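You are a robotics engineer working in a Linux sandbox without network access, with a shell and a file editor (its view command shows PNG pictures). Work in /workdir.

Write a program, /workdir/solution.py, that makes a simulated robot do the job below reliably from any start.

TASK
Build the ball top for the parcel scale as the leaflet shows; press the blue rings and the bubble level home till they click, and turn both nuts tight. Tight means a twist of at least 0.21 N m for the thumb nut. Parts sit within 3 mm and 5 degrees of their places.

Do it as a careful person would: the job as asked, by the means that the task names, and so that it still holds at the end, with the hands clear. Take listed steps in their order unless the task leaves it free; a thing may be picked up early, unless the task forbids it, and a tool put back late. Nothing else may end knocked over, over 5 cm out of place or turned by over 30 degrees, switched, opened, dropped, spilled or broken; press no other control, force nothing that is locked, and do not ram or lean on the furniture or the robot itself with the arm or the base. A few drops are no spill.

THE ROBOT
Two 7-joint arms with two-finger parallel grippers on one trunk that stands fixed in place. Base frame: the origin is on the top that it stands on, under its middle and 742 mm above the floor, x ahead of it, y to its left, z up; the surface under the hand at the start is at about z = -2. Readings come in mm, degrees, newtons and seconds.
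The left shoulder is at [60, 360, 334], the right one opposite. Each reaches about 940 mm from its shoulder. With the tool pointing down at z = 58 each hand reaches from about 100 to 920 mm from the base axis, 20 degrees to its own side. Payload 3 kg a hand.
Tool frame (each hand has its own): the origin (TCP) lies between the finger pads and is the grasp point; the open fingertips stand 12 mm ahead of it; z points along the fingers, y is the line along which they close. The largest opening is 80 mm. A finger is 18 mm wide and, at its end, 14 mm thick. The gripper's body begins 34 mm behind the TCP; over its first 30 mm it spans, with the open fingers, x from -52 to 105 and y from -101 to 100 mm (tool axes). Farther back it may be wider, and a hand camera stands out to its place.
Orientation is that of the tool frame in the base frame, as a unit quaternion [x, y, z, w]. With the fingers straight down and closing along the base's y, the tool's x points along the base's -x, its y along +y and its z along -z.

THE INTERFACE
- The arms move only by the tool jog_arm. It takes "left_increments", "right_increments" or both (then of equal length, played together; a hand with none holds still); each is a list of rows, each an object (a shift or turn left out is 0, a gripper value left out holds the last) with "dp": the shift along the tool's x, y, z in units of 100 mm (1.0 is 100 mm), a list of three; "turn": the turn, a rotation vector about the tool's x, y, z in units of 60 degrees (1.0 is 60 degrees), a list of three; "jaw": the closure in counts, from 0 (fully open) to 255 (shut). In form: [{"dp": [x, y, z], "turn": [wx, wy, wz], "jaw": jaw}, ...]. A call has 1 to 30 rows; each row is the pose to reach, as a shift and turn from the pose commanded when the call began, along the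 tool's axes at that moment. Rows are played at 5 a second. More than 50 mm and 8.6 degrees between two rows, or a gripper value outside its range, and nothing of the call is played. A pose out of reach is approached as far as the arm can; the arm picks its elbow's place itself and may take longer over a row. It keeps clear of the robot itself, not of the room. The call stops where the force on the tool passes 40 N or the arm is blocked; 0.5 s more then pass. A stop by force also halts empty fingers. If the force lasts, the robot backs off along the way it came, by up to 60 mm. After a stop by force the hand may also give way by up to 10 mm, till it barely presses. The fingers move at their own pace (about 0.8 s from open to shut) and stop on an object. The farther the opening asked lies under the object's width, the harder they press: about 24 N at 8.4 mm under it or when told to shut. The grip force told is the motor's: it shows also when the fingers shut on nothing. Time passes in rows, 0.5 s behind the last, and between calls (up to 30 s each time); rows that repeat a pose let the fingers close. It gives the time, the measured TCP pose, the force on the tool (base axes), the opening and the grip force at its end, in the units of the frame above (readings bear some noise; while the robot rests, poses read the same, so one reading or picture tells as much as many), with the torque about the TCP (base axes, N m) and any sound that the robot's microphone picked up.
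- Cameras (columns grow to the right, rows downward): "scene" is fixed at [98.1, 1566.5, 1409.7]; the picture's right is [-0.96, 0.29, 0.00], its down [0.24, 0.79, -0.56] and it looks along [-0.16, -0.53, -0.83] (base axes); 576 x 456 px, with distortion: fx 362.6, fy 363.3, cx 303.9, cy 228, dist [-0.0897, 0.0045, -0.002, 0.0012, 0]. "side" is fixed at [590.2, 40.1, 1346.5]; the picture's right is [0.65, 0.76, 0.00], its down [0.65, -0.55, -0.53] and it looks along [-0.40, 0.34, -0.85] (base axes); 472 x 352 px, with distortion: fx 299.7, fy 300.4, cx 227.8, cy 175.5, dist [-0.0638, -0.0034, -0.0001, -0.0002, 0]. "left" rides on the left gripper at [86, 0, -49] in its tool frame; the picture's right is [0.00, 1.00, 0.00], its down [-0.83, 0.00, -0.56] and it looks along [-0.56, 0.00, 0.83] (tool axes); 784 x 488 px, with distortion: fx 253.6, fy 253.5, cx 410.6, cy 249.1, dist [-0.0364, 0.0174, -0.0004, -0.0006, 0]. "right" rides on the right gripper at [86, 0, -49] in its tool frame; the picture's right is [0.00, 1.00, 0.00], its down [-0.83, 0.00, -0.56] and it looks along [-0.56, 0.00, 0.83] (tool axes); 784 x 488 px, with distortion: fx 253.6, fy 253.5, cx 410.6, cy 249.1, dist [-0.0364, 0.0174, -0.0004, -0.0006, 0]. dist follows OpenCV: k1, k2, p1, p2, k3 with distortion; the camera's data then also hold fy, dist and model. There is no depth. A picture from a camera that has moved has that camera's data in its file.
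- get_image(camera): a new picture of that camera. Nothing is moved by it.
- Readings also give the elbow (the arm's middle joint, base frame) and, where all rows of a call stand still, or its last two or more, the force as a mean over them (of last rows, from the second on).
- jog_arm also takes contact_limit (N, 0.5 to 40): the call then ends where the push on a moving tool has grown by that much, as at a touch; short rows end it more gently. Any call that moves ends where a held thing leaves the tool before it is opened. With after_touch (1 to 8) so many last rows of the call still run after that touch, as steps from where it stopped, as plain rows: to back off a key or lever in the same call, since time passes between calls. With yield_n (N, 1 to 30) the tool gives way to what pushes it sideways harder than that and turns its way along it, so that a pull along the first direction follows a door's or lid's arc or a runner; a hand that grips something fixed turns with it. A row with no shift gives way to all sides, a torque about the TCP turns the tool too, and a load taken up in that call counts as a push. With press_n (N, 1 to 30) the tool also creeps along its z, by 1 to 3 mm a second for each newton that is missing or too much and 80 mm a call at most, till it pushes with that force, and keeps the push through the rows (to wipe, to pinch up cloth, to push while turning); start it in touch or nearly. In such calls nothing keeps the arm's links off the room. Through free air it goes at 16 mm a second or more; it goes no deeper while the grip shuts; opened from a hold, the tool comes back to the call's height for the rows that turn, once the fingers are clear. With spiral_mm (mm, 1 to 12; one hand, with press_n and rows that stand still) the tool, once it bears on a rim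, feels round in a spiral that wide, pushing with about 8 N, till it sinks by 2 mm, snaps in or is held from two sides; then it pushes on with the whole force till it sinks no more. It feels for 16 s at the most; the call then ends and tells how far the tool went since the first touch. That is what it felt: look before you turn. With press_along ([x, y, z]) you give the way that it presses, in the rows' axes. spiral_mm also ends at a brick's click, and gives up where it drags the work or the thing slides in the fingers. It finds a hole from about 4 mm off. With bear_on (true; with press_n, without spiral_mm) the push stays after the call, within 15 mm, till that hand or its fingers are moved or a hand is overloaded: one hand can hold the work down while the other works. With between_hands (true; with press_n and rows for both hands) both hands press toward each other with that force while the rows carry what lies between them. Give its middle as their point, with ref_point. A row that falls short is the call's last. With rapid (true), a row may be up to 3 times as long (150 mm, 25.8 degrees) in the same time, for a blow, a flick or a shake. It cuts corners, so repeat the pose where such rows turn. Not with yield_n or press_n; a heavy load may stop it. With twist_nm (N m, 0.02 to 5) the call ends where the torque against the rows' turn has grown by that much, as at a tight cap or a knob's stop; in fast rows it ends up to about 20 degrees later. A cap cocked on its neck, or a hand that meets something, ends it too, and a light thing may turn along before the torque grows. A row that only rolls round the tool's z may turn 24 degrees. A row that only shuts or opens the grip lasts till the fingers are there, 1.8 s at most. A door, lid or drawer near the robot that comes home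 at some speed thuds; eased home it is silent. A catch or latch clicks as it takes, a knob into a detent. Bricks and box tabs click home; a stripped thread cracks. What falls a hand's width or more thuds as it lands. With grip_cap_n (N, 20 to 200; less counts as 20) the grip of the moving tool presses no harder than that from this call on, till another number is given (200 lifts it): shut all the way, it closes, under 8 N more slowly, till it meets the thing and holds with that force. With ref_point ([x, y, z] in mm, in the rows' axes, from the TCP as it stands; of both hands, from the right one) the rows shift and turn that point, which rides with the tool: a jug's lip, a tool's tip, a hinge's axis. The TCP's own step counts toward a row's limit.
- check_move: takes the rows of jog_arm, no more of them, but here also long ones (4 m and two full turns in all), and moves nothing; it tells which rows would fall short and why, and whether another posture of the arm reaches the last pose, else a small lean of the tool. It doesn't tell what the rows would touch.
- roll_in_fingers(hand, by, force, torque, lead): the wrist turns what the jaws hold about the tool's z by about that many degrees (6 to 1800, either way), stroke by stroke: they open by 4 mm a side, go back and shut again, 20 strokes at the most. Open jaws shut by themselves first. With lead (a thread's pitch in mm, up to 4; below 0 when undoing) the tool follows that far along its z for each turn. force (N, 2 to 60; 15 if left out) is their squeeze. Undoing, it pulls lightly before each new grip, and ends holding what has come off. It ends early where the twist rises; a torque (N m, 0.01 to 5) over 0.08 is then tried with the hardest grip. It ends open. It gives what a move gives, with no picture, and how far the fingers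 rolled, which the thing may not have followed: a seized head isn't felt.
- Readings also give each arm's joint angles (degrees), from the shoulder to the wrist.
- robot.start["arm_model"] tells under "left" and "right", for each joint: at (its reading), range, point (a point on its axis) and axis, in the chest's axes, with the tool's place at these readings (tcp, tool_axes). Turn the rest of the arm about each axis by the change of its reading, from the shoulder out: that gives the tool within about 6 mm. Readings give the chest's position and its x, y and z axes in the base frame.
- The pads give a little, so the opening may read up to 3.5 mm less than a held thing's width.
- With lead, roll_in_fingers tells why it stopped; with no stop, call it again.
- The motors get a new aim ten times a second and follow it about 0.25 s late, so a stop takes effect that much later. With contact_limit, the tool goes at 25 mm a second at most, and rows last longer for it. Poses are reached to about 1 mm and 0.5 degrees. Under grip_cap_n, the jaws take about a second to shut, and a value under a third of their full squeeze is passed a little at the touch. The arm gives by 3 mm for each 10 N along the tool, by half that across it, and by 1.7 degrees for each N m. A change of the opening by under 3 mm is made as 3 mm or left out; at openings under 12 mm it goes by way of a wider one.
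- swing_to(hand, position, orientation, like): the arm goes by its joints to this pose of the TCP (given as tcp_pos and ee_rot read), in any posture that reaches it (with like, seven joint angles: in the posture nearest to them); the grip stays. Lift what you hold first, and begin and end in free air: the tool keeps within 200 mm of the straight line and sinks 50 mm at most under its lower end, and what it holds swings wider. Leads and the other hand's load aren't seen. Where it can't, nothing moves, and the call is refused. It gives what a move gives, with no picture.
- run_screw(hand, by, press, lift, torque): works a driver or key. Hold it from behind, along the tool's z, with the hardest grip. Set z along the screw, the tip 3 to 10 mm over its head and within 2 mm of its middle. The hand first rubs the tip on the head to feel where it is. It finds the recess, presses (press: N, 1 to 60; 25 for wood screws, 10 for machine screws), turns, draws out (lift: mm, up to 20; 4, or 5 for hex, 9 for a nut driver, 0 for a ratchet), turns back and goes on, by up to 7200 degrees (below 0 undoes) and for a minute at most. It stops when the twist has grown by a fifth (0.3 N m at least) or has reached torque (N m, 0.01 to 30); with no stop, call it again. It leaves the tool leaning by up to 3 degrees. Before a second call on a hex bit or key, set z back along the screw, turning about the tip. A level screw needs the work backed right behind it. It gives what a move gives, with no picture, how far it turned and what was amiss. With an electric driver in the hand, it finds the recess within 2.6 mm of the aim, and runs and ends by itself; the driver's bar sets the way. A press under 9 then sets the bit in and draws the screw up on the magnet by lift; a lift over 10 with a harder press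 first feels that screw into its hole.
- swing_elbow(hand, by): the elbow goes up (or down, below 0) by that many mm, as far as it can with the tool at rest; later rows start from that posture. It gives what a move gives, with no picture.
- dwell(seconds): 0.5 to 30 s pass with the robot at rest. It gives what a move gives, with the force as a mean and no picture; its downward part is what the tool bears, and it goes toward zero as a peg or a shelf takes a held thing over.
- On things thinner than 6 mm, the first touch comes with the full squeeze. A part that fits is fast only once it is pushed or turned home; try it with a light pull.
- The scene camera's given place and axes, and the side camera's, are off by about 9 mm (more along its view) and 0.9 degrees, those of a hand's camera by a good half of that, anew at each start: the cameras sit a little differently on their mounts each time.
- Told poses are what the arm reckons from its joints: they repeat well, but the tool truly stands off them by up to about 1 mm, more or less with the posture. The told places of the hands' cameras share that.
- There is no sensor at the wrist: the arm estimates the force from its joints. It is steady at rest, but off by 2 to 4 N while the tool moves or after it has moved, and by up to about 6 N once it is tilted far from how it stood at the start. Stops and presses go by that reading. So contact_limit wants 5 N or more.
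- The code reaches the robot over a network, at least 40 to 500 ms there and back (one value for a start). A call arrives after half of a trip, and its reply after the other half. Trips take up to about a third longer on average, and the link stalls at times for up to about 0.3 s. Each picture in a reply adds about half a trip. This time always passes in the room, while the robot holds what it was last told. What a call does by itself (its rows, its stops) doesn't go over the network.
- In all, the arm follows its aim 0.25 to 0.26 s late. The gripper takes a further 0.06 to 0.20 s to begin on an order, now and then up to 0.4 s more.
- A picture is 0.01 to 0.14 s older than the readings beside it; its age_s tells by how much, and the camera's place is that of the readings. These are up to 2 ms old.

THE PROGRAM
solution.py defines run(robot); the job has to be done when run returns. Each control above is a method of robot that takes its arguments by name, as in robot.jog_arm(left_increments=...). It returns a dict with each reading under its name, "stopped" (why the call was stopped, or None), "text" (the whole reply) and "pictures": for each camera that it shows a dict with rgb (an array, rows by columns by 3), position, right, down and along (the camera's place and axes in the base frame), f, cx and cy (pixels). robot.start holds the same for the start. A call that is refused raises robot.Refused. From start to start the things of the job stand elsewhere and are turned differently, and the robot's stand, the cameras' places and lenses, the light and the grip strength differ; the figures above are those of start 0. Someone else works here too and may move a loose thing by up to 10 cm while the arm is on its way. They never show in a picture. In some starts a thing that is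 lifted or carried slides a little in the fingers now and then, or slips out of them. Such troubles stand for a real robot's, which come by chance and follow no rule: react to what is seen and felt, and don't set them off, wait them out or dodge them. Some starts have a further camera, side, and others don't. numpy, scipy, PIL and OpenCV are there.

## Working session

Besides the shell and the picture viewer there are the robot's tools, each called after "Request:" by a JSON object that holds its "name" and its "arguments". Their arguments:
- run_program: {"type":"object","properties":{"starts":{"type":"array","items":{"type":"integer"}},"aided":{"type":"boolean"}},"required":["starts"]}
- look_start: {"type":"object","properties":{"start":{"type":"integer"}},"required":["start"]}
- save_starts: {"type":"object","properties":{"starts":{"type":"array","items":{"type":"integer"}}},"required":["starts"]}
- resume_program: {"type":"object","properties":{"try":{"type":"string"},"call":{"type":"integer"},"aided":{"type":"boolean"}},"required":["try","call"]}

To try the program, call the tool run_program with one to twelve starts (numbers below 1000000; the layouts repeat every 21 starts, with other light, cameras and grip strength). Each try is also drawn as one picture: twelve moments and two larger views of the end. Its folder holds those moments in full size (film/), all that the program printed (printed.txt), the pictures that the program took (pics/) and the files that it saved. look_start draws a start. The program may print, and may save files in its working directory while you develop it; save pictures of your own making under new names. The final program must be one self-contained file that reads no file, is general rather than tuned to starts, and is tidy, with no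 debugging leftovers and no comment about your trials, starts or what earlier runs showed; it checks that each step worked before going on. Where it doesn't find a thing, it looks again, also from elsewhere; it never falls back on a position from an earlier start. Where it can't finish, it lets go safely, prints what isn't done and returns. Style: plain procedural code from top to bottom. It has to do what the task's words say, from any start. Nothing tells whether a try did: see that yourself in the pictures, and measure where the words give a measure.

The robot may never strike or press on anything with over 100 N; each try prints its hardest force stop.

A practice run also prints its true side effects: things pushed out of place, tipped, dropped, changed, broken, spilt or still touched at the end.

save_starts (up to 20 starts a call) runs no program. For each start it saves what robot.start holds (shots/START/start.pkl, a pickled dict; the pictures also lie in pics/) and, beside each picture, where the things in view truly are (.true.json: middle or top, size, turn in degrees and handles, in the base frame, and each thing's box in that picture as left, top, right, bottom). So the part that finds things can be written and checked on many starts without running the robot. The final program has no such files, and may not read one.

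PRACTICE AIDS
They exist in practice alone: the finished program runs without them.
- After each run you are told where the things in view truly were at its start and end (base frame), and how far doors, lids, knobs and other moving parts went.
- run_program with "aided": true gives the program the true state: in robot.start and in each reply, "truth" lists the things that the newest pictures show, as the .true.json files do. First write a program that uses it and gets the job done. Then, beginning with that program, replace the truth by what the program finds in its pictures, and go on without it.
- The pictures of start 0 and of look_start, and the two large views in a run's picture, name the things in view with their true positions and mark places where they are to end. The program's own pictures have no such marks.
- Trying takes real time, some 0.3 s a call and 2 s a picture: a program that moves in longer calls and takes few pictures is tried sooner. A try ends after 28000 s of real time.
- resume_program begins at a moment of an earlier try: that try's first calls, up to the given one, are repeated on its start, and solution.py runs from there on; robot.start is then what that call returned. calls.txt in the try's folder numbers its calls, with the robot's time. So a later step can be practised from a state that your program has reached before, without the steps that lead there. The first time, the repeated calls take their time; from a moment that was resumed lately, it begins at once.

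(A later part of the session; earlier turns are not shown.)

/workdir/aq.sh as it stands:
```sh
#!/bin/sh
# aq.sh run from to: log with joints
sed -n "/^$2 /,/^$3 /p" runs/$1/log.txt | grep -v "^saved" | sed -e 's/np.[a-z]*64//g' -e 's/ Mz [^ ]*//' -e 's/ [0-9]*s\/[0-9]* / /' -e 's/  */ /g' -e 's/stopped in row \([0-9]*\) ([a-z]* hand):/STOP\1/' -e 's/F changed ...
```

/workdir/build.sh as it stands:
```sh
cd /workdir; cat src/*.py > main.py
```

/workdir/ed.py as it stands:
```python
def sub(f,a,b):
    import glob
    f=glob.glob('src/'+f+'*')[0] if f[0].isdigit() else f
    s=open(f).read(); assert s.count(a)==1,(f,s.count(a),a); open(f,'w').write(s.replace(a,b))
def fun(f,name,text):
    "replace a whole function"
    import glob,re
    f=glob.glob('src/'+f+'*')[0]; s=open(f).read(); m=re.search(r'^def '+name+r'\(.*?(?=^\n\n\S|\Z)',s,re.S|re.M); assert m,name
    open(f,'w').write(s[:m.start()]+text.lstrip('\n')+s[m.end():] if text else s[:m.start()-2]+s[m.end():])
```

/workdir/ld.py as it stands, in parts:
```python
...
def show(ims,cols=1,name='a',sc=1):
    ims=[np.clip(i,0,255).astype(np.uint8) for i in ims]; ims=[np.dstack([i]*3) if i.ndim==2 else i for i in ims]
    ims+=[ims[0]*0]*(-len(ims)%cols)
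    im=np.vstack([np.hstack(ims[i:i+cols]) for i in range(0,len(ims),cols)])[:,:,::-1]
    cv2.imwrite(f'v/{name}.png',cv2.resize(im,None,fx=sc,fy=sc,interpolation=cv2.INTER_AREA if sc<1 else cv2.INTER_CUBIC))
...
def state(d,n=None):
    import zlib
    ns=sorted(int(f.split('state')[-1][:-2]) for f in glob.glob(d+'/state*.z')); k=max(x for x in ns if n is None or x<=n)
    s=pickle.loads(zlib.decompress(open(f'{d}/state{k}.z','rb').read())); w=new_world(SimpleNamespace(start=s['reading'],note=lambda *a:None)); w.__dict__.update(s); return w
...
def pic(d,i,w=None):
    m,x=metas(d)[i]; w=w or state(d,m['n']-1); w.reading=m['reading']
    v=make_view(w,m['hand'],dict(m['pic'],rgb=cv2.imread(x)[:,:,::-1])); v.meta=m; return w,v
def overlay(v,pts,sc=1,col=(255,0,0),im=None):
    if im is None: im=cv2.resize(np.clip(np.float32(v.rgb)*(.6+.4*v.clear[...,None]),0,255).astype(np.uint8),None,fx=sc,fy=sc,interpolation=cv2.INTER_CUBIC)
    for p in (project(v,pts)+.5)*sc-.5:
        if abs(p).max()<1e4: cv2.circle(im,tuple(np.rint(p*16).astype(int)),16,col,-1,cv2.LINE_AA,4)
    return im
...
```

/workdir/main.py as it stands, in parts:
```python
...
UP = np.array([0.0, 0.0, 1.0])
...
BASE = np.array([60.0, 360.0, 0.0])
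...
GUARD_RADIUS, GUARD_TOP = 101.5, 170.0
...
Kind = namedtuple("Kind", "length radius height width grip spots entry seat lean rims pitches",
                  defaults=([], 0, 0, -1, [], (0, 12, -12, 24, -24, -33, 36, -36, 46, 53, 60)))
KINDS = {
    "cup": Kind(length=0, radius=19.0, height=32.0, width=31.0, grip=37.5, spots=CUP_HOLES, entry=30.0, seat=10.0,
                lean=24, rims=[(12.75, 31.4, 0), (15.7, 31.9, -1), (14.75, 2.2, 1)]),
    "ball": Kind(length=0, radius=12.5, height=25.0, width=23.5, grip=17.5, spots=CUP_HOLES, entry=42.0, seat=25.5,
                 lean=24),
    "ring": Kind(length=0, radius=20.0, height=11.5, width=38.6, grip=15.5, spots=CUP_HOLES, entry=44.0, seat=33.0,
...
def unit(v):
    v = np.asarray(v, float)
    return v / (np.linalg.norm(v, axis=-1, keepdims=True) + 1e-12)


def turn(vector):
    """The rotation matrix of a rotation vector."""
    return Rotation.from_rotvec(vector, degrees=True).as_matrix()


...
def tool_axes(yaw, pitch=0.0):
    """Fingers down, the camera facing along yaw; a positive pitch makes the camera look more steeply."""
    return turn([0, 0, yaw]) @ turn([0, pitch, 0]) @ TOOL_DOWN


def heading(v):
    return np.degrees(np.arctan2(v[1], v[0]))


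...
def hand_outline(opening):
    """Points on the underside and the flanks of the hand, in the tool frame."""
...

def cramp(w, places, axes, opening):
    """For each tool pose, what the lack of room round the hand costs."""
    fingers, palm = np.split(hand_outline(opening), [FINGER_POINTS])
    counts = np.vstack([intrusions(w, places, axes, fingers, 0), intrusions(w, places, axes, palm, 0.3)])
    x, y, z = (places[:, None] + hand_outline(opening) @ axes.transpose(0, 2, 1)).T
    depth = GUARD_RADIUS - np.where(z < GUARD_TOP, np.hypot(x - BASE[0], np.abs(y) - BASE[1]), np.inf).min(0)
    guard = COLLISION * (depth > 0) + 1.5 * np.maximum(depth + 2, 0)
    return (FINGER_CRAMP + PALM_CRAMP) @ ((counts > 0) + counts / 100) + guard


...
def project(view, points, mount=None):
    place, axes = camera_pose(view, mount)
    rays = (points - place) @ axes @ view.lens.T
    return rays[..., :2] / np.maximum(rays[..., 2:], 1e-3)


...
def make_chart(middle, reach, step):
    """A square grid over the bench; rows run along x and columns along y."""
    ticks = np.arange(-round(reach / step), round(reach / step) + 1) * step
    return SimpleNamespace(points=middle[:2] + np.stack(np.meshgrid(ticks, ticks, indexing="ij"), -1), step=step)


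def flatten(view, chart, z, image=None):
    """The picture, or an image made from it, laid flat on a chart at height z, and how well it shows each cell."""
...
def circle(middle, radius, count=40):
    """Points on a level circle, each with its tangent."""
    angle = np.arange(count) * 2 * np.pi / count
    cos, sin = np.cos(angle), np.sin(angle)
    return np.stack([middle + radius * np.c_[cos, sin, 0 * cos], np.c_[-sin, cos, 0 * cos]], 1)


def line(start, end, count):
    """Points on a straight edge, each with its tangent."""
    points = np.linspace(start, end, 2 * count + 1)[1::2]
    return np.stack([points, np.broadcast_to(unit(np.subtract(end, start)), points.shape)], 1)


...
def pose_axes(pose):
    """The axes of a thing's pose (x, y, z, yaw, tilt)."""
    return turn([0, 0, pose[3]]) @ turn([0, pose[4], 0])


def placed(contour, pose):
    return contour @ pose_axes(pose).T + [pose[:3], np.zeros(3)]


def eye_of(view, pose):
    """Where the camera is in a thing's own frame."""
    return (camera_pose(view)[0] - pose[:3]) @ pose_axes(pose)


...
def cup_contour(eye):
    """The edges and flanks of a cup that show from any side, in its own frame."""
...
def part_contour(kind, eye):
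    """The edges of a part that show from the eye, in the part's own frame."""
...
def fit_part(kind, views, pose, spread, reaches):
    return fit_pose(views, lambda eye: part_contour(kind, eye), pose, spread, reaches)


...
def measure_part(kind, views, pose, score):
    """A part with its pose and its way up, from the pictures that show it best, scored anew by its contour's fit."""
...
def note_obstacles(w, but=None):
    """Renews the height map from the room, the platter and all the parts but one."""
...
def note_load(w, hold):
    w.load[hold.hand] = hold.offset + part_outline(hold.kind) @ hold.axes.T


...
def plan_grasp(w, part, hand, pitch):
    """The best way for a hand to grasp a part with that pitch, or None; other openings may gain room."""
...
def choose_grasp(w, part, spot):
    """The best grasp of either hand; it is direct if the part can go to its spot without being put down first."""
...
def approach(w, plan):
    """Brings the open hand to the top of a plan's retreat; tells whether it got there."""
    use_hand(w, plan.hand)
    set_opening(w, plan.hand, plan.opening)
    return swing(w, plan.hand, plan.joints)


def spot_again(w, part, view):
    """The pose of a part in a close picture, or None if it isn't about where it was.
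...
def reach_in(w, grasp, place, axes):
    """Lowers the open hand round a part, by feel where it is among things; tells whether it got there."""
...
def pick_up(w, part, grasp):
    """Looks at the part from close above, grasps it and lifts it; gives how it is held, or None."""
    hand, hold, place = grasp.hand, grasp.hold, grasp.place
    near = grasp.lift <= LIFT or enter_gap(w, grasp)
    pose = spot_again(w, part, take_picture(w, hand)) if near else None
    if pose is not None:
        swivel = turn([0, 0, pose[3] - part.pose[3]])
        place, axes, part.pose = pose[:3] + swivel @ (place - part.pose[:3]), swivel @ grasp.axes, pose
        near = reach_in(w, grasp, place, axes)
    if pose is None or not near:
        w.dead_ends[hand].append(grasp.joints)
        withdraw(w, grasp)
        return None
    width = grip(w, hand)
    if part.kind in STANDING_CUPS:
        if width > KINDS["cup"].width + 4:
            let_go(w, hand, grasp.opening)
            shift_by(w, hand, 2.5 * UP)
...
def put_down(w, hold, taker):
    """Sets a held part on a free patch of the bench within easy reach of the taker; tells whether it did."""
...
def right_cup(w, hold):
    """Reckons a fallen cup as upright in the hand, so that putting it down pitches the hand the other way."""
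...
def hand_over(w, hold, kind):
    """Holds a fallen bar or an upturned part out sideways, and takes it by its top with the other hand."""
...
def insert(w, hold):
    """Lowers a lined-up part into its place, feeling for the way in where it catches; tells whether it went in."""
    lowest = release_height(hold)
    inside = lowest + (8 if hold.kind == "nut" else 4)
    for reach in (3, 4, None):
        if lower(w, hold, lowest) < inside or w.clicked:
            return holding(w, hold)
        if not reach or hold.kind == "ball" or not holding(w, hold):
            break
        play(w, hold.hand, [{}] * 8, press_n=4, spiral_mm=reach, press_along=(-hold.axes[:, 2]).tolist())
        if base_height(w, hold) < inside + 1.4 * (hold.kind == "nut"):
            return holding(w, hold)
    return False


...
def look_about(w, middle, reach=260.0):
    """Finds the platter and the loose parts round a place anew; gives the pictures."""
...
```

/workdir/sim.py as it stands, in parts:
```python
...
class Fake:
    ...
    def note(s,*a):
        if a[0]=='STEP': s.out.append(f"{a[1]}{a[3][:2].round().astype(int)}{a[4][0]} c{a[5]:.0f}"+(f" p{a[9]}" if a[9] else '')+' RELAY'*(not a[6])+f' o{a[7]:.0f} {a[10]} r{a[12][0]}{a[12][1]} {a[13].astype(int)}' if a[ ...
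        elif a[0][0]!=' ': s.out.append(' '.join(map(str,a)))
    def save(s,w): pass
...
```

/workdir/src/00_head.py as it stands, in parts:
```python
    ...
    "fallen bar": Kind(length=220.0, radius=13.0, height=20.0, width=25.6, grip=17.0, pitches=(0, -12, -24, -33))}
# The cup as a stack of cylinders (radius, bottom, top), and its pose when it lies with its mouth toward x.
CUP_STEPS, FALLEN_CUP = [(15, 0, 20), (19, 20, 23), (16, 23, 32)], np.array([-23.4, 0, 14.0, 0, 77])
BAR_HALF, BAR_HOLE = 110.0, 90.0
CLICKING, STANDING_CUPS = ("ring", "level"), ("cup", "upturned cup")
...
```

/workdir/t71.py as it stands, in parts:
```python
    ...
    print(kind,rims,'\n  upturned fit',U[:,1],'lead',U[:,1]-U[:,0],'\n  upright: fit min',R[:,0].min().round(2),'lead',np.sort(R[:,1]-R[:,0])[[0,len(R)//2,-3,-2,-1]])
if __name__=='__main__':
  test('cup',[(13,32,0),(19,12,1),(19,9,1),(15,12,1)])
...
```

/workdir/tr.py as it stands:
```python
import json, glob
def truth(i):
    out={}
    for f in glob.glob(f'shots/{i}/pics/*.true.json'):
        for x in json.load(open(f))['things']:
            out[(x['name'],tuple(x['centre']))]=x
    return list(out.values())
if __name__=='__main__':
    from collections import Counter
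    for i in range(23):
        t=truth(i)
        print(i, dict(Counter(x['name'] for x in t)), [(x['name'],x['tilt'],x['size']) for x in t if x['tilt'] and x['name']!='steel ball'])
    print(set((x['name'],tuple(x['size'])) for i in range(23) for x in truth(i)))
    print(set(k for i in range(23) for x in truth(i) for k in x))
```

```bash
cd /workdir && sh aq.sh 044_start30 196 211 170; sh aq.sh 044_start30 402 408 170; echo; sh aq.sh 044_start110 143 151 170; echo; grep -n -m1 -A45 "STEP cup" runs/044_start131/log.txt | sed -e 's/ q \[.*\] / /' -e 's/  */ /g' | cut -d- -f2- | cut -c1-230
```

```text
196 l [171. 378. 76.8] F [2 -2 -3] op 31.5 q [-4 10 -5 166 2 65 -1] 
197 l [227.5 321.2 117.3] F [3 -2 -2] op 31.5 q [0 5 1 158 11 76 4] 
198 swing l [227.5 321.4 197.9] F [4 -3 -3] op 31.5 q [0 -10 0 158 10 91 6] dq 0
199 swing l [338.9 229.2 219.5] F [4 -1 -2] op 31.5 q [20 8 0 131 7 101 4] dq 0
200 swing l [377.8 75.6 218.3] F [3 0 -2] op 31.5 q [39 26 2 104 3 110 2] dq 2
201 swing l [319.8 -86.1 198.1] F [4 -1 -2] op 31.5 q [59 44 1 77 -1 119 0] dq 1
202 swing l [319.7 -86.2 118.] F [4 0 0] op 31.5 q [59 51 2 77 -1 112 0] dq 2
203 l [319.9 -86.3 53.5] F [2 0 0] op 31.5 q [58 58 2 74 -1 108 0] 
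204 l conta=6 [319.7 -85.8 39.1] F [3 0 0] op 31.5 q [58 60 2 74 -1 107 1] STOP9 touch
205 l [319.9 -86.7 39.1] F [3 1 0] op 39.5 q [58 60 2 73 -1 107 1] 
206 l [319.9 -86.6 118.4] F [4 0 -3] op 39.5 q [58 51 3 77 -1 112 1] 
STEP cup (80, -52) [318.3 -83.8 -2.5] left 0.4 True 50.0 pitch 0 [0 0 38 0 20] 0 [(5), (5)] [0. 0. 80.]
207 l [320. -86.8 118.2] F [4 0 -3] op 49.5 q [58 51 3 77 -1 112 1] 
208 swing l [318.4 -83.9 115.] F [0 -1 1] op 49.5 q [60 16 0 135 0 29 19] dq 0
209 pic 48 left
 seen again cup 0.27 0.09 [1.7 -1.2 -0.]
210 l [318.5 -84.1 114.9] F [0 -1 1] op 49.5 q [60 16 0 135 0 30 19] 
FAILED
211 l [318.5 -84. 114.9] F [0 0 1] op 80.0 q [60 16 0 135 0 30 20] 
402 r [98.7 110.9 41.3] F [0 -1 0] op 52.1 q [58 25 22 140 -29 19 12] 
403 r conta=6 [98.6 111.3 12.] F [0 -1 0] op 52.1 q [62 30 18 138 -32 16 15] 
404 r [98.6 111.2 11.9] F [1 -1 0] op 0.0 q [62 30 18 138 -32 16 15] 
405 r [98.6 111.2 11.9] F [0 -1 0] op 52.2 q [62 30 18 138 -33 16 15] 
406 r [98.1 110.6 246.2] F [0 0 1] op 52.2 q [47 -8 38 139 7 47 -14] 
407 r [98.1 110.9 291.9] F [0 0 -1] op 52.2 q [48 -12 36 136 9 54 -16] 
FAILED
408 swing r [273.8 -360.4 672.8] F [1 0 0] op 52.2 q [0 -45 0 105 0 120 0] dq 0

143 pic 32 left
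 platter 0.98 [0. 0.1 0.3 0.]
144 l [301.9 420. 44.4] F [0 1 2] op 76.6 q [-22 6 10 167 -33 31 -7] 
145 l conta=10 [302. 419.5 24.7] F [-1 0 2] op 76.6 q [-21 12 8 165 -39 28 -3] 
146 l [301.8 420.1 25.5] F [-2 1 2] op 67.9 q [-22 11 8 165 -38 28 -4] 
147 l [304.1 412.9 26.6] F [2 0 7] op 67.5 q [-21 11 9 165 -38 27 -3] STOP4 F passed its limit at 43 N 
148 l [304.1 413.8 26.8] F [1 2 1] op 77.3 q [-21 11 9 165 -37 28 -3] 
149 l [304.2 413.6 106.5] F [0 0 1] op 77.3 q [-18 -10 13 170 -16 42 -20] 
150 pic 33 left
 platter 0.99 [-0.8 0.3 0.2 -0.5]
SHIFT [50. -250.] [] [722. 16.]
151 swing l [268.6 405.9 672.8] F [1 0 2] op 77.3 q [-12 -45 0 105 0 120 0] dq 0

80, 20) [212.1 582.9 -2.5] left 4.7 True 50.0 pitch 0 [ 0 0 38 0 210] 0 [np.int64(5), np.int64(5)] [ 0. 0. 80.]
151 342s/490 swing r [ 274. -360.1 671.7] F [2 1 1] Mz -0.1 op 77.3 dq 0
152 343s/491 jog_a l [274.4 359.5 671.7] F [0 0 0] Mz 0.18 op 49.5 
153 346s/493 swing l [331.9 826.6 297.4] F [1 1 0] Mz 0.18 op 49.5 dq 3
154 347s/493 swing l [376.7 821.1 253.8] F [1 1 2] Mz 0.32 op 49.5 dq 18
155 349s/494 swing l [368.7 817.1 206.8] F [1 1 1] Mz 0.12 op 49.5 dq 3
156 350s/495 swing l [321.1 785.1 154.1] F [2 0 2] Mz 0.27 op 49.5 dq 4
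157 352s/496 swing l [259.1 703.8 114.3] F [1 2 1] Mz 0.13 op 49.5 dq 0
158 354s/497 swing l [211.8 582. 114.3] F [ 2 -1 -1] Mz -0.08 op 49.5 dq 1
159 pic 36 left
 seen again cup 0.8 0.68 [-0.4 -2. 0. ]
160 356s/499 jog_a l [211.3 580. 54.3] F [1 3 1] Mz 0.28 op 49.5 
161 357s/499 jog_a l [211.9 581.4 45.9] F [1 3 1] Mz 0.21 op 49.5 
162 358s/500 jog_a l conta=6 [211.6 581.1 35.4] F [0 2 2] Mz 0.22 op 49.5 
163 360s/501 jog_a l [211.9 581. 35.7] F [1 2 2] Mz 0.16 op 30.9 
164 362s/504 jog_a l [211.6 581. 114.9] F [ 1 1 -2] Mz 0.03 op 30.9 
164 swing_to left REFUSED it found no way there; nothing moved [470.4 408.1 138.6] [-24.5 -0.8 26.1 160.2 51.3 3.6 -13.6]
165 364s/507 swing l [352. 587.2 108.8] F [2 3 1] Mz -0.02 op 30.9 dq 3
165 swing_to left REFUSED it found no way there; nothing moved [470.4 408.1 138.6] [-24.5 -0.8 26.1 160.2 51.3 3.6 -13.6]
166 366s/509 swing l [430.7 515.6 124.1] F [0 2 0] Mz -0.12 op 30.9 dq 2
167 369s/512 swing l [470.2 408.9 138.2] F [3 1 0] Mz 0.11 op 30.9 dq 14
168 372s/515 swing l [299.1 56. 115.1] F [ 1 2 -2] Mz 0.15 op 30.9 dq 21
169 pic 37 left
 held cup 0.76 [-0.9 0.3 0.5] [-0. 0.]
 platter 0.99 [-0.6 -0.3 1.1 0. ]
170 374s/518 jog_a l [298. 55.5 84.1] F [0 1 0] Mz 0.09 op 30.9 
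171 pic 38 left
 held cup 0.77 [-0.4 -0.1 0.2] [-0. 0.]
 platter 0.95 [-0. 0.2 -0.5 -0. ]
172 376s/521 jog_a l [298.6 53.8 75.8] F [-1 2 1] Mz 0.17 op 30.9 
173 377s/522 jog_a l [298.6 55.1 68.8] F [0 1 0] Mz 0.2 op 30.8 
 off [-0.5 -0.2 3.4]
174 380s/525 jog_a l conta=6 [298.8 55. 50. ] F [1 2 0] Mz 0.21 op 30.8 stopped in row 10 (left hand): F changed by as much as was asked; cp now lies on the row's line, as far along 
175 381s/526 jog_a l conta=6 [298.7 55.1 50. ] F [ 1 2 -1] Mz 0.08 op 30.8 stopped in row 2 (left hand): F changed by as much as was asked; cp now lies on the row's line, as far along a
 base 14.6
176 392s/539 jog_a l press=4 spira=3 [298.7 54.5 49.8] F [2 1 1] Mz 0.17 op 30.8 stopped in row 8 (left hand): it sank and bears again, or is held from two sides; cp is now the measured one
177 393s/540 jog_a l conta=6 [298.7 54.5 49.7] F [2 1 0] Mz 0.17 op 30.8 stopped in row 2 (left hand): F changed by as much as was asked; cp now lies on the row's line, as far along a
 base 14.3
178 406s/554 jog_a l press=4 spira=4 [298.9 55.8 49.6] F [2 1 0] Mz 0.07 op 30.8 stopped in row 8 (left hand): it sank and bears again, or is held from two sides; cp is now the measured one
179 407s/555 jog_a l conta=6 [298.9 55.7 49.5] F [2 1 0] Mz 0.04 op 30.8 stopped in row 2 (left hand): F changed by as much as was asked; cp now lies on the row's line, as far along a
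 base 14.2
180 409s/557 jog_a l [298.7 56.1 115.4] F [ 0 0 -3] Mz 0.08 op 30.8 
181 412s/560 swing l [ 166.6 -140. 116.3] F [0 3 1] Mz 0.11 op 30.8 dq 3
182 414s/562 jog_a l [ 167. -140.4 51.1] F [1 2 0] Mz 0.2 op 30.8 
183 416s/564 jog_a l conta=6 [ 166.9 -140.7 39.6] F [0 2 2] Mz 0.17 op 30.8 stopped in row 8 (left hand): F changed by as much as was asked; cp now lies on the row's line, as far along a
184 418s/565 jog_a l [ 166.9 -140.7 39.5] F [0 1 1] Mz 0.17 op 39.8 
```

```bash
cd /workdir && cat > t75.py <<'E'
import glob,re,sys
for d in sorted(sum((glob.glob('runs/%s*'%a) for a in sys.argv[2:]),[])):
    o=[]; k=None
    for l in open(d+'/log.txt'):
        t=l.split()
        if t[0]=='STEP': k=t[1]; o+=['|']*(k==sys.argv[1])
        if k==sys.argv[1] and t[0]=='base': o.append(t[1]+('t' if 'changed' in last else ''))
        last=l
    print(d[5:],*o)
E
python t75.py cup 040 044; sh aq.sh 044_start30 398 403 200;  sh aq.sh 044_start30 189 196 200; cat > t74.py <<'E'
from ld import *
ims=[]
for d,I in (('runs/044_start30',(47,48)),('runs/044_start131',(38,))):
  w=state(d)
  for i in I:
    v=pic(d,i,w)[1]; ims.append(cv2.resize(np.float32(v.rgb)[100:460,230:590]*1.3,(400,400),interpolation=cv2.INTER_CUBIC))
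show(ims,3)
E
python t74.py; grep -A14 "^211 " runs/044_start30/log.txt | tail -3
```

```text
040_start22 | 9.8 | 10.0 | 10.6 | 10.3t | 10.8t
040_start23 | 28.3t | 10.0t | 10.4 | 10.8 | 10.4
040_start33 | 10.9 | | | 10.4t | 10.4 | 10.4 | 10.4
040_start35 | 10.4 | 10.3 | 10.8 | 10.5 | | 28.4t
040_start39 | 10.4t | 14.1t | 10.4t | 10.0 | 10.4
040_start69 | 10.1 | 27.8t | 14.1t | 10.1t | 10.9
044_start110 | 28.3t | 10.5t | 9.9t | 10.2 | 10.1
044_start113 | 10.6 | 10.0 | 10.3 | 10.6 | 10.4
044_start115 | 10.5 | 10.5t | 11.0t | 10.3 | 27.5t
044_start126 | 10.1 | 10.3 | 9.8 | 10.1 | 10.2
044_start131 | 14.6t 14.3t 14.2t | 9.9 | 10.6t | 27.7t | 28.0t | 10.2
044_start30 | 10.2t | 10.8 | 10.9t | 9.6 | | | 10.1t
398 r conta=12 [98.1 111.7 102.3] F [1 2 1] op 52.1 q [52 15 30 142 -18 26 4] 
399 r conta=12 [98.9 111.3 92.6] F [0 0 1] op 52.1 q [53 17 29 142 -20 24 6] 
400 pic 86 right
 seen again ring 0.9 0.94 [0.1 0.1 0.]
401 r [98.2 110.8 48.9] F [-1 0 0] op 52.1 q [58 24 23 140 -28 20 12] 
402 r [98.7 110.9 41.3] F [0 -1 0] op 52.1 q [58 25 22 140 -29 19 12] 
403 r conta=6 [98.6 111.3 12.] F [0 -1 0] op 52.1 q [62 30 18 138 -32 16 15] 
189 l [274.1 359.9 672.1] F [2 0 0] op 79.5 q [0 -45 0 105 0 120 0] 
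190 swing l [227.7 321.5 116.4] F [2 -2 -1] op 79.5 q [0 5 1 158 11 76 4] dq 1
191 pic 47 left
 seen again cup 0.96 0.75 [0. -0.2 0.1]
192 l conta=10 [171.3 377.9 76.6] F [3 -2 -2] op 79.5 q [-4 9 -5 166 2 65 -1] 
193 l [171.3 377.9 68.7] F [3 -1 -1] op 79.5 q [-4 12 -5 165 2 63 -1] 
194 l conta=6 [170.8 378.1 37.] F [3 -2 -1] op 79.5 q [-5 20 -5 163 3 58 -2] 
195 l [170.8 378.1 37.1] F [3 -2 -1] op 31.7 q [-5 20 -5 163 3 58 -2] 
196 l [171. 378. 76.8] F [2 -2 -3] op 31.5 q [-4 10 -5 166 2 65 -1] 
   looked about 5 [] [('ball', 332.0, 225.0, -3.0, 0.63), ('ball', 177.0, -44.0, -3.0, 0.7)]
STEP cup (80, -52) [ 332.6 -107.2   -3.1] left 0.2 True 50.0 pitch 0 [ 0  0 38  0 20] 0 [np.int64(5), np.int64(5)] [ 0.  0. 80.]
222 492s/648 jog_a l [284.1 -90.1 232.2] F [-1  0  0] Mz 0.08 op 50.0 q [ 61   0   2 134   5  47  69] 
```

View /workdir/v/a.png

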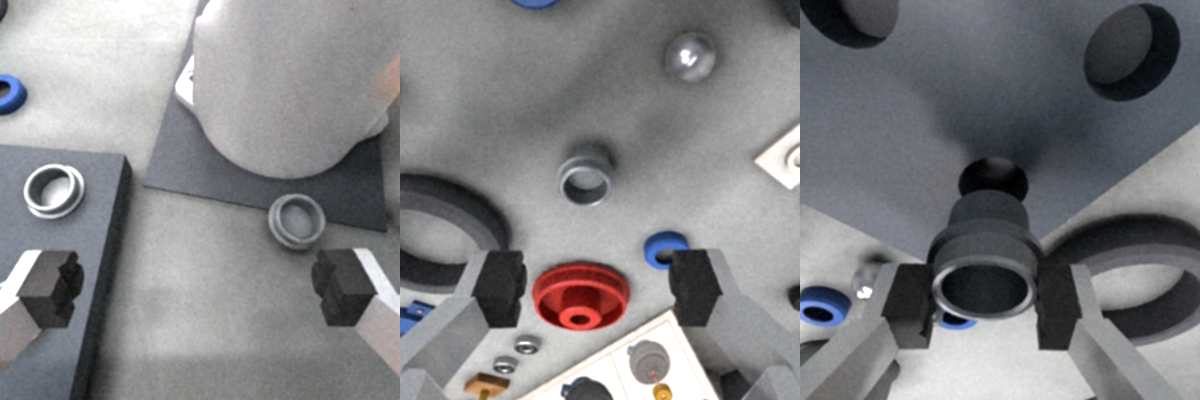

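```bash
cd /workdir && cp -r src src_bak6 && grep -n "fallen\|FALLEN\|CUP_STEPS\|\.length" src/*.py | cut -c1-190
```

```text
src/00_head.py:104:    "fallen cup": Kind(length=26.0, radius=19.0, height=38.0, width=37.0, grip=17.0, pitches=(-24, -33, 36, 46, 56)),
src/00_head.py:105:    "fallen bar": Kind(length=220.0, radius=13.0, height=20.0, width=25.6, grip=17.0, pitches=(0, -12, -24, -33))}
src/00_head.py:107:CUP_STEPS, FALLEN_CUP = [(15, 0, 20), (19, 20, 23), (16, 23, 32)], np.array([-23.4, 0, 14.0, 0, 77])
src/60_parts.py:32:    if kind == "fallen cup":
src/60_parts.py:71:    for radius, bottom, top in CUP_STEPS:
src/60_parts.py:77:    hidden = [(np.hypot(x, y) < radius - 0.1) & (z > bottom) & (z < top) for radius, bottom, top in CUP_STEPS]
src/60_parts.py:83:    if kind == "fallen cup":
src/60_parts.py:84:        return placed(cup_contour((eye - FALLEN_CUP[:3]) @ pose_axes(FALLEN_CUP)), FALLEN_CUP)
src/60_parts.py:85:    if KINDS[kind].length:
src/60_parts.py:108:    if KINDS[kind].length:
src/60_parts.py:109:        return (local < [max(KINDS[kind].length / 2, 24) + margin, KINDS[kind].radius + margin]).all(-1)
src/60_parts.py:141:                 for shape in ("bar", "fallen bar") for tilt in range(-18, 19, 6)]
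src/60_parts.py:146:    elif kind == "fallen cup":
src/60_parts.py:153:    if not KINDS[kind].length:
src/60_parts.py:166:        if kind == "fallen cup":
src/60_parts.py:171:    w.robot.note("   spotted", kind, round(base), [(*p[:2].round().tolist(), round(float(s), 2)) for p, s in rough], [(p.kind, p.pose.round().tolist(), round(float(p.scor
src/60_parts.py:187:    """Renews the list of the loose parts round a place: on the bench, and else fallen over or onto the platter."""
src/60_parts.py:193:               if np.abs(part.pose[:2] - middle[:2]).max() > reach - KINDS[part.kind].length / 2
src/60_parts.py:201:        for kind in ("bar", "ring", "level", "nut", "cup", "ball", "fallen cup", "upturned nut"):
src/70_pick.py:63:    A fallen cup is taken with the wrist toward its mouth, and a fallen bar so that one end is free for the other hand.
src/70_pick.py:68:    if kind == "fallen cup":
src/70_pick.py:77:    most = np.array((4, opening / 2 - kind.radius - 3) + ((6, 12, 0) if kind.length else (3, 5, 8)))
src/70_pick.py:156:    if KINDS[part.kind].length:
src/70_pick.py:160:        return pose if (fit > 0.12 if part.kind == "fallen cup" else share > 0.6) else None
src/70_pick.py:298:    """Reckons a fallen cup as upright in the hand, so that putting it down pitches the hand the other way."""
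src/70_pick.py:300:    axes = tool_axes(0, np.clip(pitch - np.sign(pitch) * FALLEN_CUP[4], -30, 46)).T
src/70_pick.py:301:    hold.offset, hold.axes = hold.offset + 19 * hold.axes[:, 2] + FALLEN_CUP[0] * axes[:, 2], axes
src/70_pick.py:307:    """Holds a fallen bar or an upturned part out sideways, and takes it by its top with the other hand."""
src/90_run.py:75:    w.robot.note("STEP", grasp.part.kind.replace("fallen ", "F").replace("upturned ", "U"), spot, grasp.part.pose[:3], grasp.hand, round(grasp.cost, 1), grasp.direct, grasp.
src/90_run.py:83:        hold = right_cup(w, hold) if hold.kind == "fallen cup" else hand_over(w, hold, kind)
```

```bash
cd /workdir && python - <<'E'
from ed import *
sub('00','''    "fallen cup": Kind(length=26.0, radius=19.0, height=38.0, width=37.0, grip=17.0, pitches=(-24, -33, 36, 46, 56)),
''','''    "fallen cup": Kind(length=48.0, radius=19.0, height=38.0, width=37.0, grip=17.0, pitches=(-24, -33, 36, 46, 56)),
    "fallen nut": Kind(length=32.0, radius=14.5, height=27.0, width=28.0, grip=16.0, pitches=(-12, -24, 24, 36, 46)),
    "fallen level": Kind(length=30.0, radius=10.0, height=20.0, width=18.8, grip=15.0, pitches=(-33, 46, 56)),
''')
sub('00','''# The cup as a stack of cylinders (radius, bottom, top), and its pose when it lies with its mouth toward x.
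CUP_STEPS, FALLEN_CUP = [(15, 0, 20), (19, 20, 23), (16, 23, 32)], np.array([-23.4, 0, 14.0, 0, 77])
''','''# Round parts that can lie on their side: their pose then, with the top toward x, and their cylinders (radius, from, to).
LYING = {"fallen cup": (np.array([-23.4, 0, 14, 0, 77]), [(15, 0, 20), (19, 20, 23), (16, 23, 32), (12.75, 32, 32)]),
         "fallen nut": (np.array([-11.5, 0, 6.1, 0, 46]), [(8.5, 0, 5.7), (14.05, 5.7, 15.5), (3.1, 16, 16)]),
         "fallen level": (np.array([-15, 0, 9.7, 0, 90]), [(9.7, 0, 20), (7.6, 20, 20)])}
''')
fun('60','cup_contour','''
def lying_contour(kind, eye):
    """The rims and flanks that show of a round part on its side; a cup's polish adds streaks along it."""
    pose, stack = LYING[kind]
    eye = (eye - pose[:3]) @ pose_axes(pose)
    pieces = [circle((0, 0, z), radius, int(8 + 2 * radius)) for radius, *ends in stack for z in set(ends)]
    for radius, bottom, top in stack:
        graze = np.degrees(np.arccos(radius / max(np.hypot(*eye[:2]), radius)))
        angles = [-graze, graze] + [-30, -10, 10, 30] * (kind == "fallen cup")
        for flank in turn(np.outer(heading(eye) + np.array(angles), UP))[..., 0] * radius:
            pieces.append(line(flank + bottom * UP, flank + top * UP, int(top - bottom) // 2))
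    contour = np.vstack(pieces)
    x, y, z = (contour[:, :1] + unit(eye - contour[:, :1]) * np.arange(1, 30)[:, None]).T
    hidden = [(np.hypot(x, y) < radius - 0.1) & (z > bottom) & (z < top) for radius, bottom, top in stack]
    return placed(contour[~np.any(hidden, (0, 1))], pose)
''')
sub('60','''    if kind == "fallen cup":
        return placed(cup_contour((eye - FALLEN_CUP[:3]) @ pose_axes(FALLEN_CUP)), FALLEN_CUP)
''','''    if kind in LYING:
        return lying_contour(kind, eye)
''')
sub('60','max(KINDS[kind].length / 2, 24) + margin','KINDS[kind].length / 2 + margin')
sub('60','''    elif kind == "fallen cup":
        tried''','''    elif kind in LYING:
        tried''')
sub('70','A fallen cup is taken with the wrist toward its mouth, and a fallen bar so that one end is free for the other hand.','A lying part is taken with the wrist toward its top, and a fallen bar so that one end is free for the other hand.')
sub('70','''    if kind == "fallen cup":
        yaws''','''    if kind in LYING:
        yaws''')
sub('70','if part.kind == "fallen cup" else share','if part.kind in LYING else share')
fun('70','right_cup','''
def reckon_upright(w, hold):
    """Reckons a part that lay on its side as upright in the hand, so that the hand pitches over to put it down."""
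    pose, pitch = LYING[hold.kind][0], np.degrees(np.arcsin(hold.axes[0, 2]))
    axes = tool_axes(0, np.clip(pitch - np.sign(pitch) * pose[4], -30, 46)).T
    hold.offset = hold.offset + hold.axes @ (pose[:3] - pose[0] * pose_axes(pose)[:, 2]) + pose[0] * axes[:, 2]
    hold.axes = axes
    note_load(w, hold)
    return hold
''')
sub('90','right_cup(w, hold) if hold.kind == "fallen cup"','reckon_upright(w, hold) if hold.kind in LYING')
sub('80','inside = lowest + (8 if hold.kind == "nut" else 4)','inside = lowest + (8 if hold.kind in ("cup", "nut") else 4)')
sub('20','''def cramp(w''','''def guard_depth(places, axes, opening):
    """For each tool pose, how far the hand reaches into the zone that the robot keeps free round its bases."""
    x, y, z = (places[:, None] + hand_outline(opening) @ np.swapaxes(axes, -1, -2)).T
    return GUARD_RADIUS - np.where(z < GUARD_TOP, np.hypot(x - BASE[0], np.abs(y) - BASE[1]), np.inf).min(0)


def cramp(w''')
sub('20','''    x, y, z = (places[:, None] + hand_outline(opening) @ axes.transpose(0, 2, 1)).T
    depth = GUARD_RADIUS - np.where(z < GUARD_TOP, np.hypot(x - BASE[0], np.abs(y) - BASE[1]), np.inf).min(0)
''','''    depth = guard_depth(places, axes, opening) + 2 * min(sum(map(len, w.dead_ends.values())), 3)
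''')
sub('20','"""For each tool pose, what the lack of room round the hand costs."""','"""For each tool pose, what the lack of room round the hand costs; after dead ends the bases get a wider berth."""')
sub('70','''        near = reach_in(w, grasp, place, axes)
''','''        backward = np.linspace(place, grasp.place, 6)
        near = reach_in(w, grasp, backward[guard_depth(backward, axes, grasp.opening).clip(-1).argmin()], axes)
''')
E
sh build.sh; cat > t76.py <<'E'
from ld import *
d='runs/044_start126'; w=state(d,637)
V=[pic(d,i,w)[1] for i in range(149,155)]
p=np.array([463.3,678.8,w.bench,0,0]); K='fallen nut'
t=time.time(); a=measure_part(K,V[:5],p,1); print(a,time.time()-t,measure_part('nut',V[:5],p,.7))
q,sh=fit_part(K,V,a.pose,(2,2,2,10,10),(2,2)); print(q,sh)
w.robot.note=print; spot_again(w,a,V[5])
ims=[]
for v in V:
    c=part_contour(K,eye_of(v,a.pose)); im=overlay(v,placed(c,a.pose)[:,0],5); x,y=(project(v,p[:3]+14*UP)*5).astype(int); ims.append(im[y-150:y+150,x-150:x+150]*1.5)
show(ims,3)
w=state(d,77); vs=[pic(d,i,w)[1] for i in range(10,30)]
for q in w.parts:
    if q.kind=='nut': print(q, measure_part(K,vs,q.pose,1))
E
python t76.py
```

```text
namespace(kind='fallen nut', pose=array([462.7 , 673.63,  -1.22, 266.05,   0.  ]), score=np.float64(1.7065186794267067)) 5.074695110321045 namespace(kind='nut', pose=array([463.3 , 678.77,  -1.05,   0.  ,  -0.  ]), score=np.float64(0.7663466189801693))
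[462.89 673.74  -1.63 266.28   0.77] 0.865546218487395
   seen again fallen nut 0.84 0.7 [ 0.31 -0.67 -0.03 -0.08  0.  ]
namespace(kind='nut', pose=array([206.92, 449.94,  -2.18,  -0.  ,  -0.  ]), score=np.float64(1.0934615418314935)) namespace(kind='fallen nut', pose=array([206.58, 446.16,  -3.35, 262.39,  -0.  ]), score=np.float64(1.217353461738345))
namespace(kind='nut', pose=array([255.79, 394.59,  -2.34,   0.  ,  -0.  ]), score=np.float64(1.050146803364171)) namespace(kind='fallen nut', pose=array([256.91, 395.3 ,  -2.39,   1.74,  -0.  ]), score=np.float64(1.173574321602447))
```

View /workdir/v/a.png

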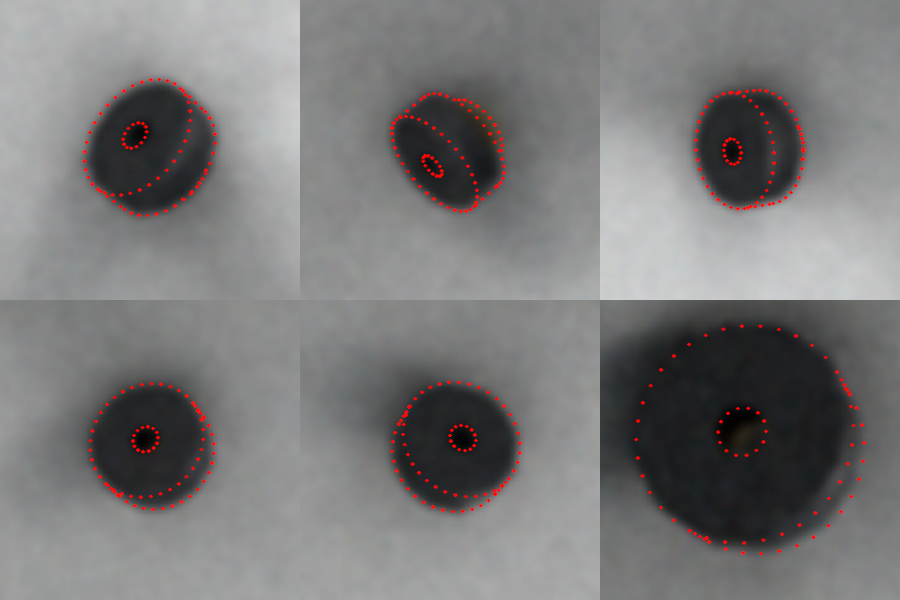

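```bash
cd /workdir && cat > exp.py <<'E'
from main import *
import main
def lay(w,kind,p1,p2,half,high):
    part=[p for p in w.parts if p.kind==kind][0]
    g=choose_grasp(w,part,None); approach(w,g); put_down(w,pick_up(w,part,g),'left'); part=w.parts[-1]
    note_obstacles(w,part); g=plan_grasp(w,part,'left',p1); note_obstacles(w); approach(w,g); hold=pick_up(w,part,g)
    mid=hold.offset+half*hold.axes[:,2]; hold.axes=tool_axes(0,p2).T; hold.offset=mid-high*hold.axes[:,2]; note_load(w,hold)
    put_down(w,hold,'left'); part=w.parts[-1]; w.robot.note('EXP',kind,part.pose); keep=list(w.parts); look_about(w,part.pose); w.parts=keep; note_obstacles(w)
def build(w):
    KINDS['level']=KINDS['level']._replace(grip=20)
    lay(w,'level',56,-30,10,13); lay(w,'nut',24,-22,11,14)
    part=[p for p in w.parts if p.kind=='bar'][0]
    g=choose_grasp(w,part,None); approach(w,g); put_down(w,pick_up(w,part,g),'left'); part=w.parts[-1]
    B,F=KINDS['bar'],KINDS['fallen bar']; KINDS['fallen bar']=B._replace(pitches=F.pitches,lean=-1,spots=[]); KINDS['bar']=F._replace(spots=B.spots,lean=24); part.kind='fallen bar'
    g=choose_grasp(w,part,None); approach(w,g); hold=pick_up(w,part,g); hold=hand_over(w,hold,'bar'); w.robot.note('EXP',hold.kind,hold.hand); put_down(w,hold,'left')
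    KINDS['bar'],KINDS['fallen bar']=B,F
    part=w.parts[-1]; w.robot.note('EXP bar',part.pose); keep=list(w.parts); look_about(w,part.pose); w.parts=keep; note_obstacles(w); w.robot.save(w)
E
```

```text
(no output)
```

Request:
{"name": "resume_program", "arguments": {"try": "040_start22", "call": 73}}

```text
start 22: the program ran to its end; ended at 353 s after 149 calls; force stops 0; side effects: none; picture: runs/045_start22/film.png
truly, at the start (base frame, mm): ball top platter middle [405.0, 521.0, 27.0], turned -101.0 degrees; ball cup middle [260.0, 491.0, 10.0], turned -15.0 degrees; steel ball middle [428.0, 734.0, 6.0], turned 107.0 degrees; ball cup middle [206.0, 679.0, 10.0], turned 63.0 degrees; steel ball middle [431.0, 292.0, 6.0], turned -121.0 degrees; ball cup middle [293.0, 788.0, 10.0], turned 128.0 degrees; steel ball middle [284.0, 561.0, 6.0], turned 81.0 degrees; ball cup middle [361.0, 785.0, 10.0], turned 97.0 degrees; steel ball middle [515.0, 192.0, 6.0], turned 163.0 degrees; ball cup middle [592.0, 649.0, 10.0], turned -136.0 degrees; steel ball middle [511.0, 244.0, 6.0], turned 163.0 degrees; stop bar middle [639.0, 723.0, 7.0], turned 176.0 degrees; retaining ring middle [279.0, 363.0, 0.0], turned 88.0 degrees; retaining ring middle [283.0, 262.0, 0.0], turned -3.0 degrees; retaining ring middle [354.0, 327.0, 0.0], turned 60.0 degrees; retaining ring middle [178.0, 457.0, 0.0], turned 115.0 degrees
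truly, at the end (base frame, mm): ball top platter middle [405.0, 521.0, 27.0], turned -101.0 degrees; ball cup middle [260.0, 491.0, 10.0], turned -15.0 degrees; steel ball middle [428.0, 734.0, 6.0], turned 107.0 degrees; ball cup middle [206.0, 679.0, 10.0], turned 63.0 degrees; steel ball middle [431.0, 292.0, 6.0], turned -121.0 degrees; ball cup middle [293.0, 788.0, 10.0], turned 128.0 degrees; steel ball middle [284.0, 561.0, 6.0], turned 81.0 degrees; ball cup middle [361.0, 785.0, 10.0], turned 97.0 degrees; steel ball middle [515.0, 192.0, 6.0], turned 163.0 degrees; ball cup middle [592.0, 649.0, 10.0], turned -136.0 degrees; steel ball middle [511.0, 244.0, 6.0], turned 163.0 degrees; stop bar middle [156.0, 121.0, 4.0], turned 120.0 degrees; retaining ring middle [279.0, 363.0, 0.0], turned 88.0 degrees; retaining ring middle [283.0, 262.0, 0.0], turned -3.0 degrees; retaining ring middle [354.0, 327.0, 0.0], turned 60.0 degrees; retaining ring middle [178.0, 457.0, 0.0], turned 115.0 degrees
The ball top is built.
```

```bash
cd /workdir && grep "EXP\|looked\|spotted\|saved\| pic " runs/045_start22/log.txt | tr '\n' ';' | sed -e 's/ pic /p/g' -e 's/ left//g' | cut -c1-2500; cat > t77.py <<'E'
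from ld import *
d='runs/045_start22'; w=state(d); L=open(d+'/log.txt').read().split('\n'); G={}
for i,l in enumerate(L):
    if l.startswith('EXP') and '[' in l: G[l.split()[1]]=(np.array(l[l.index('[')+1:-1].split(),float),[pic(d,int(x.split()[2]),w)[1] for x in [x for x in L[i:] if ' pic ' in x][:5]])
if __name__=='__main__':
    show([cv2.resize(flatten(v,make_chart(p,130 if k=='bar' else 40,.5),w.bench+10)[0],(240,240))*1.4 for k,(p,vs) in G.items() for v in vs],5)
E
python t77.py
```

```text
79p0;92p1;EXP level [510.8 243.5  -5.6   0.    0. ];102p2;106p3;108p4;110p5;112p6;   looked about 5 ['level'] [];115p7;130p8;EXP nut [479.8 696.5  -7.1 -90.    0. ];147p9;149p10;151p11;153p12;155p13;   looked about 5 ['level'] [];161p14;176p15;EXP bar right;EXP bar [155.2 121.4  -6.4 119.9   0. ];211p16;213p17;215p18;217p19;219p20;   spotted bar -6 [(156.0, 121.0, 1.0)] [('fallen bar', [156.0, 121.0, -7.0, 120.0, -0.0], 0.93)];   looked about 5 ['level'] [];saved 219;
```

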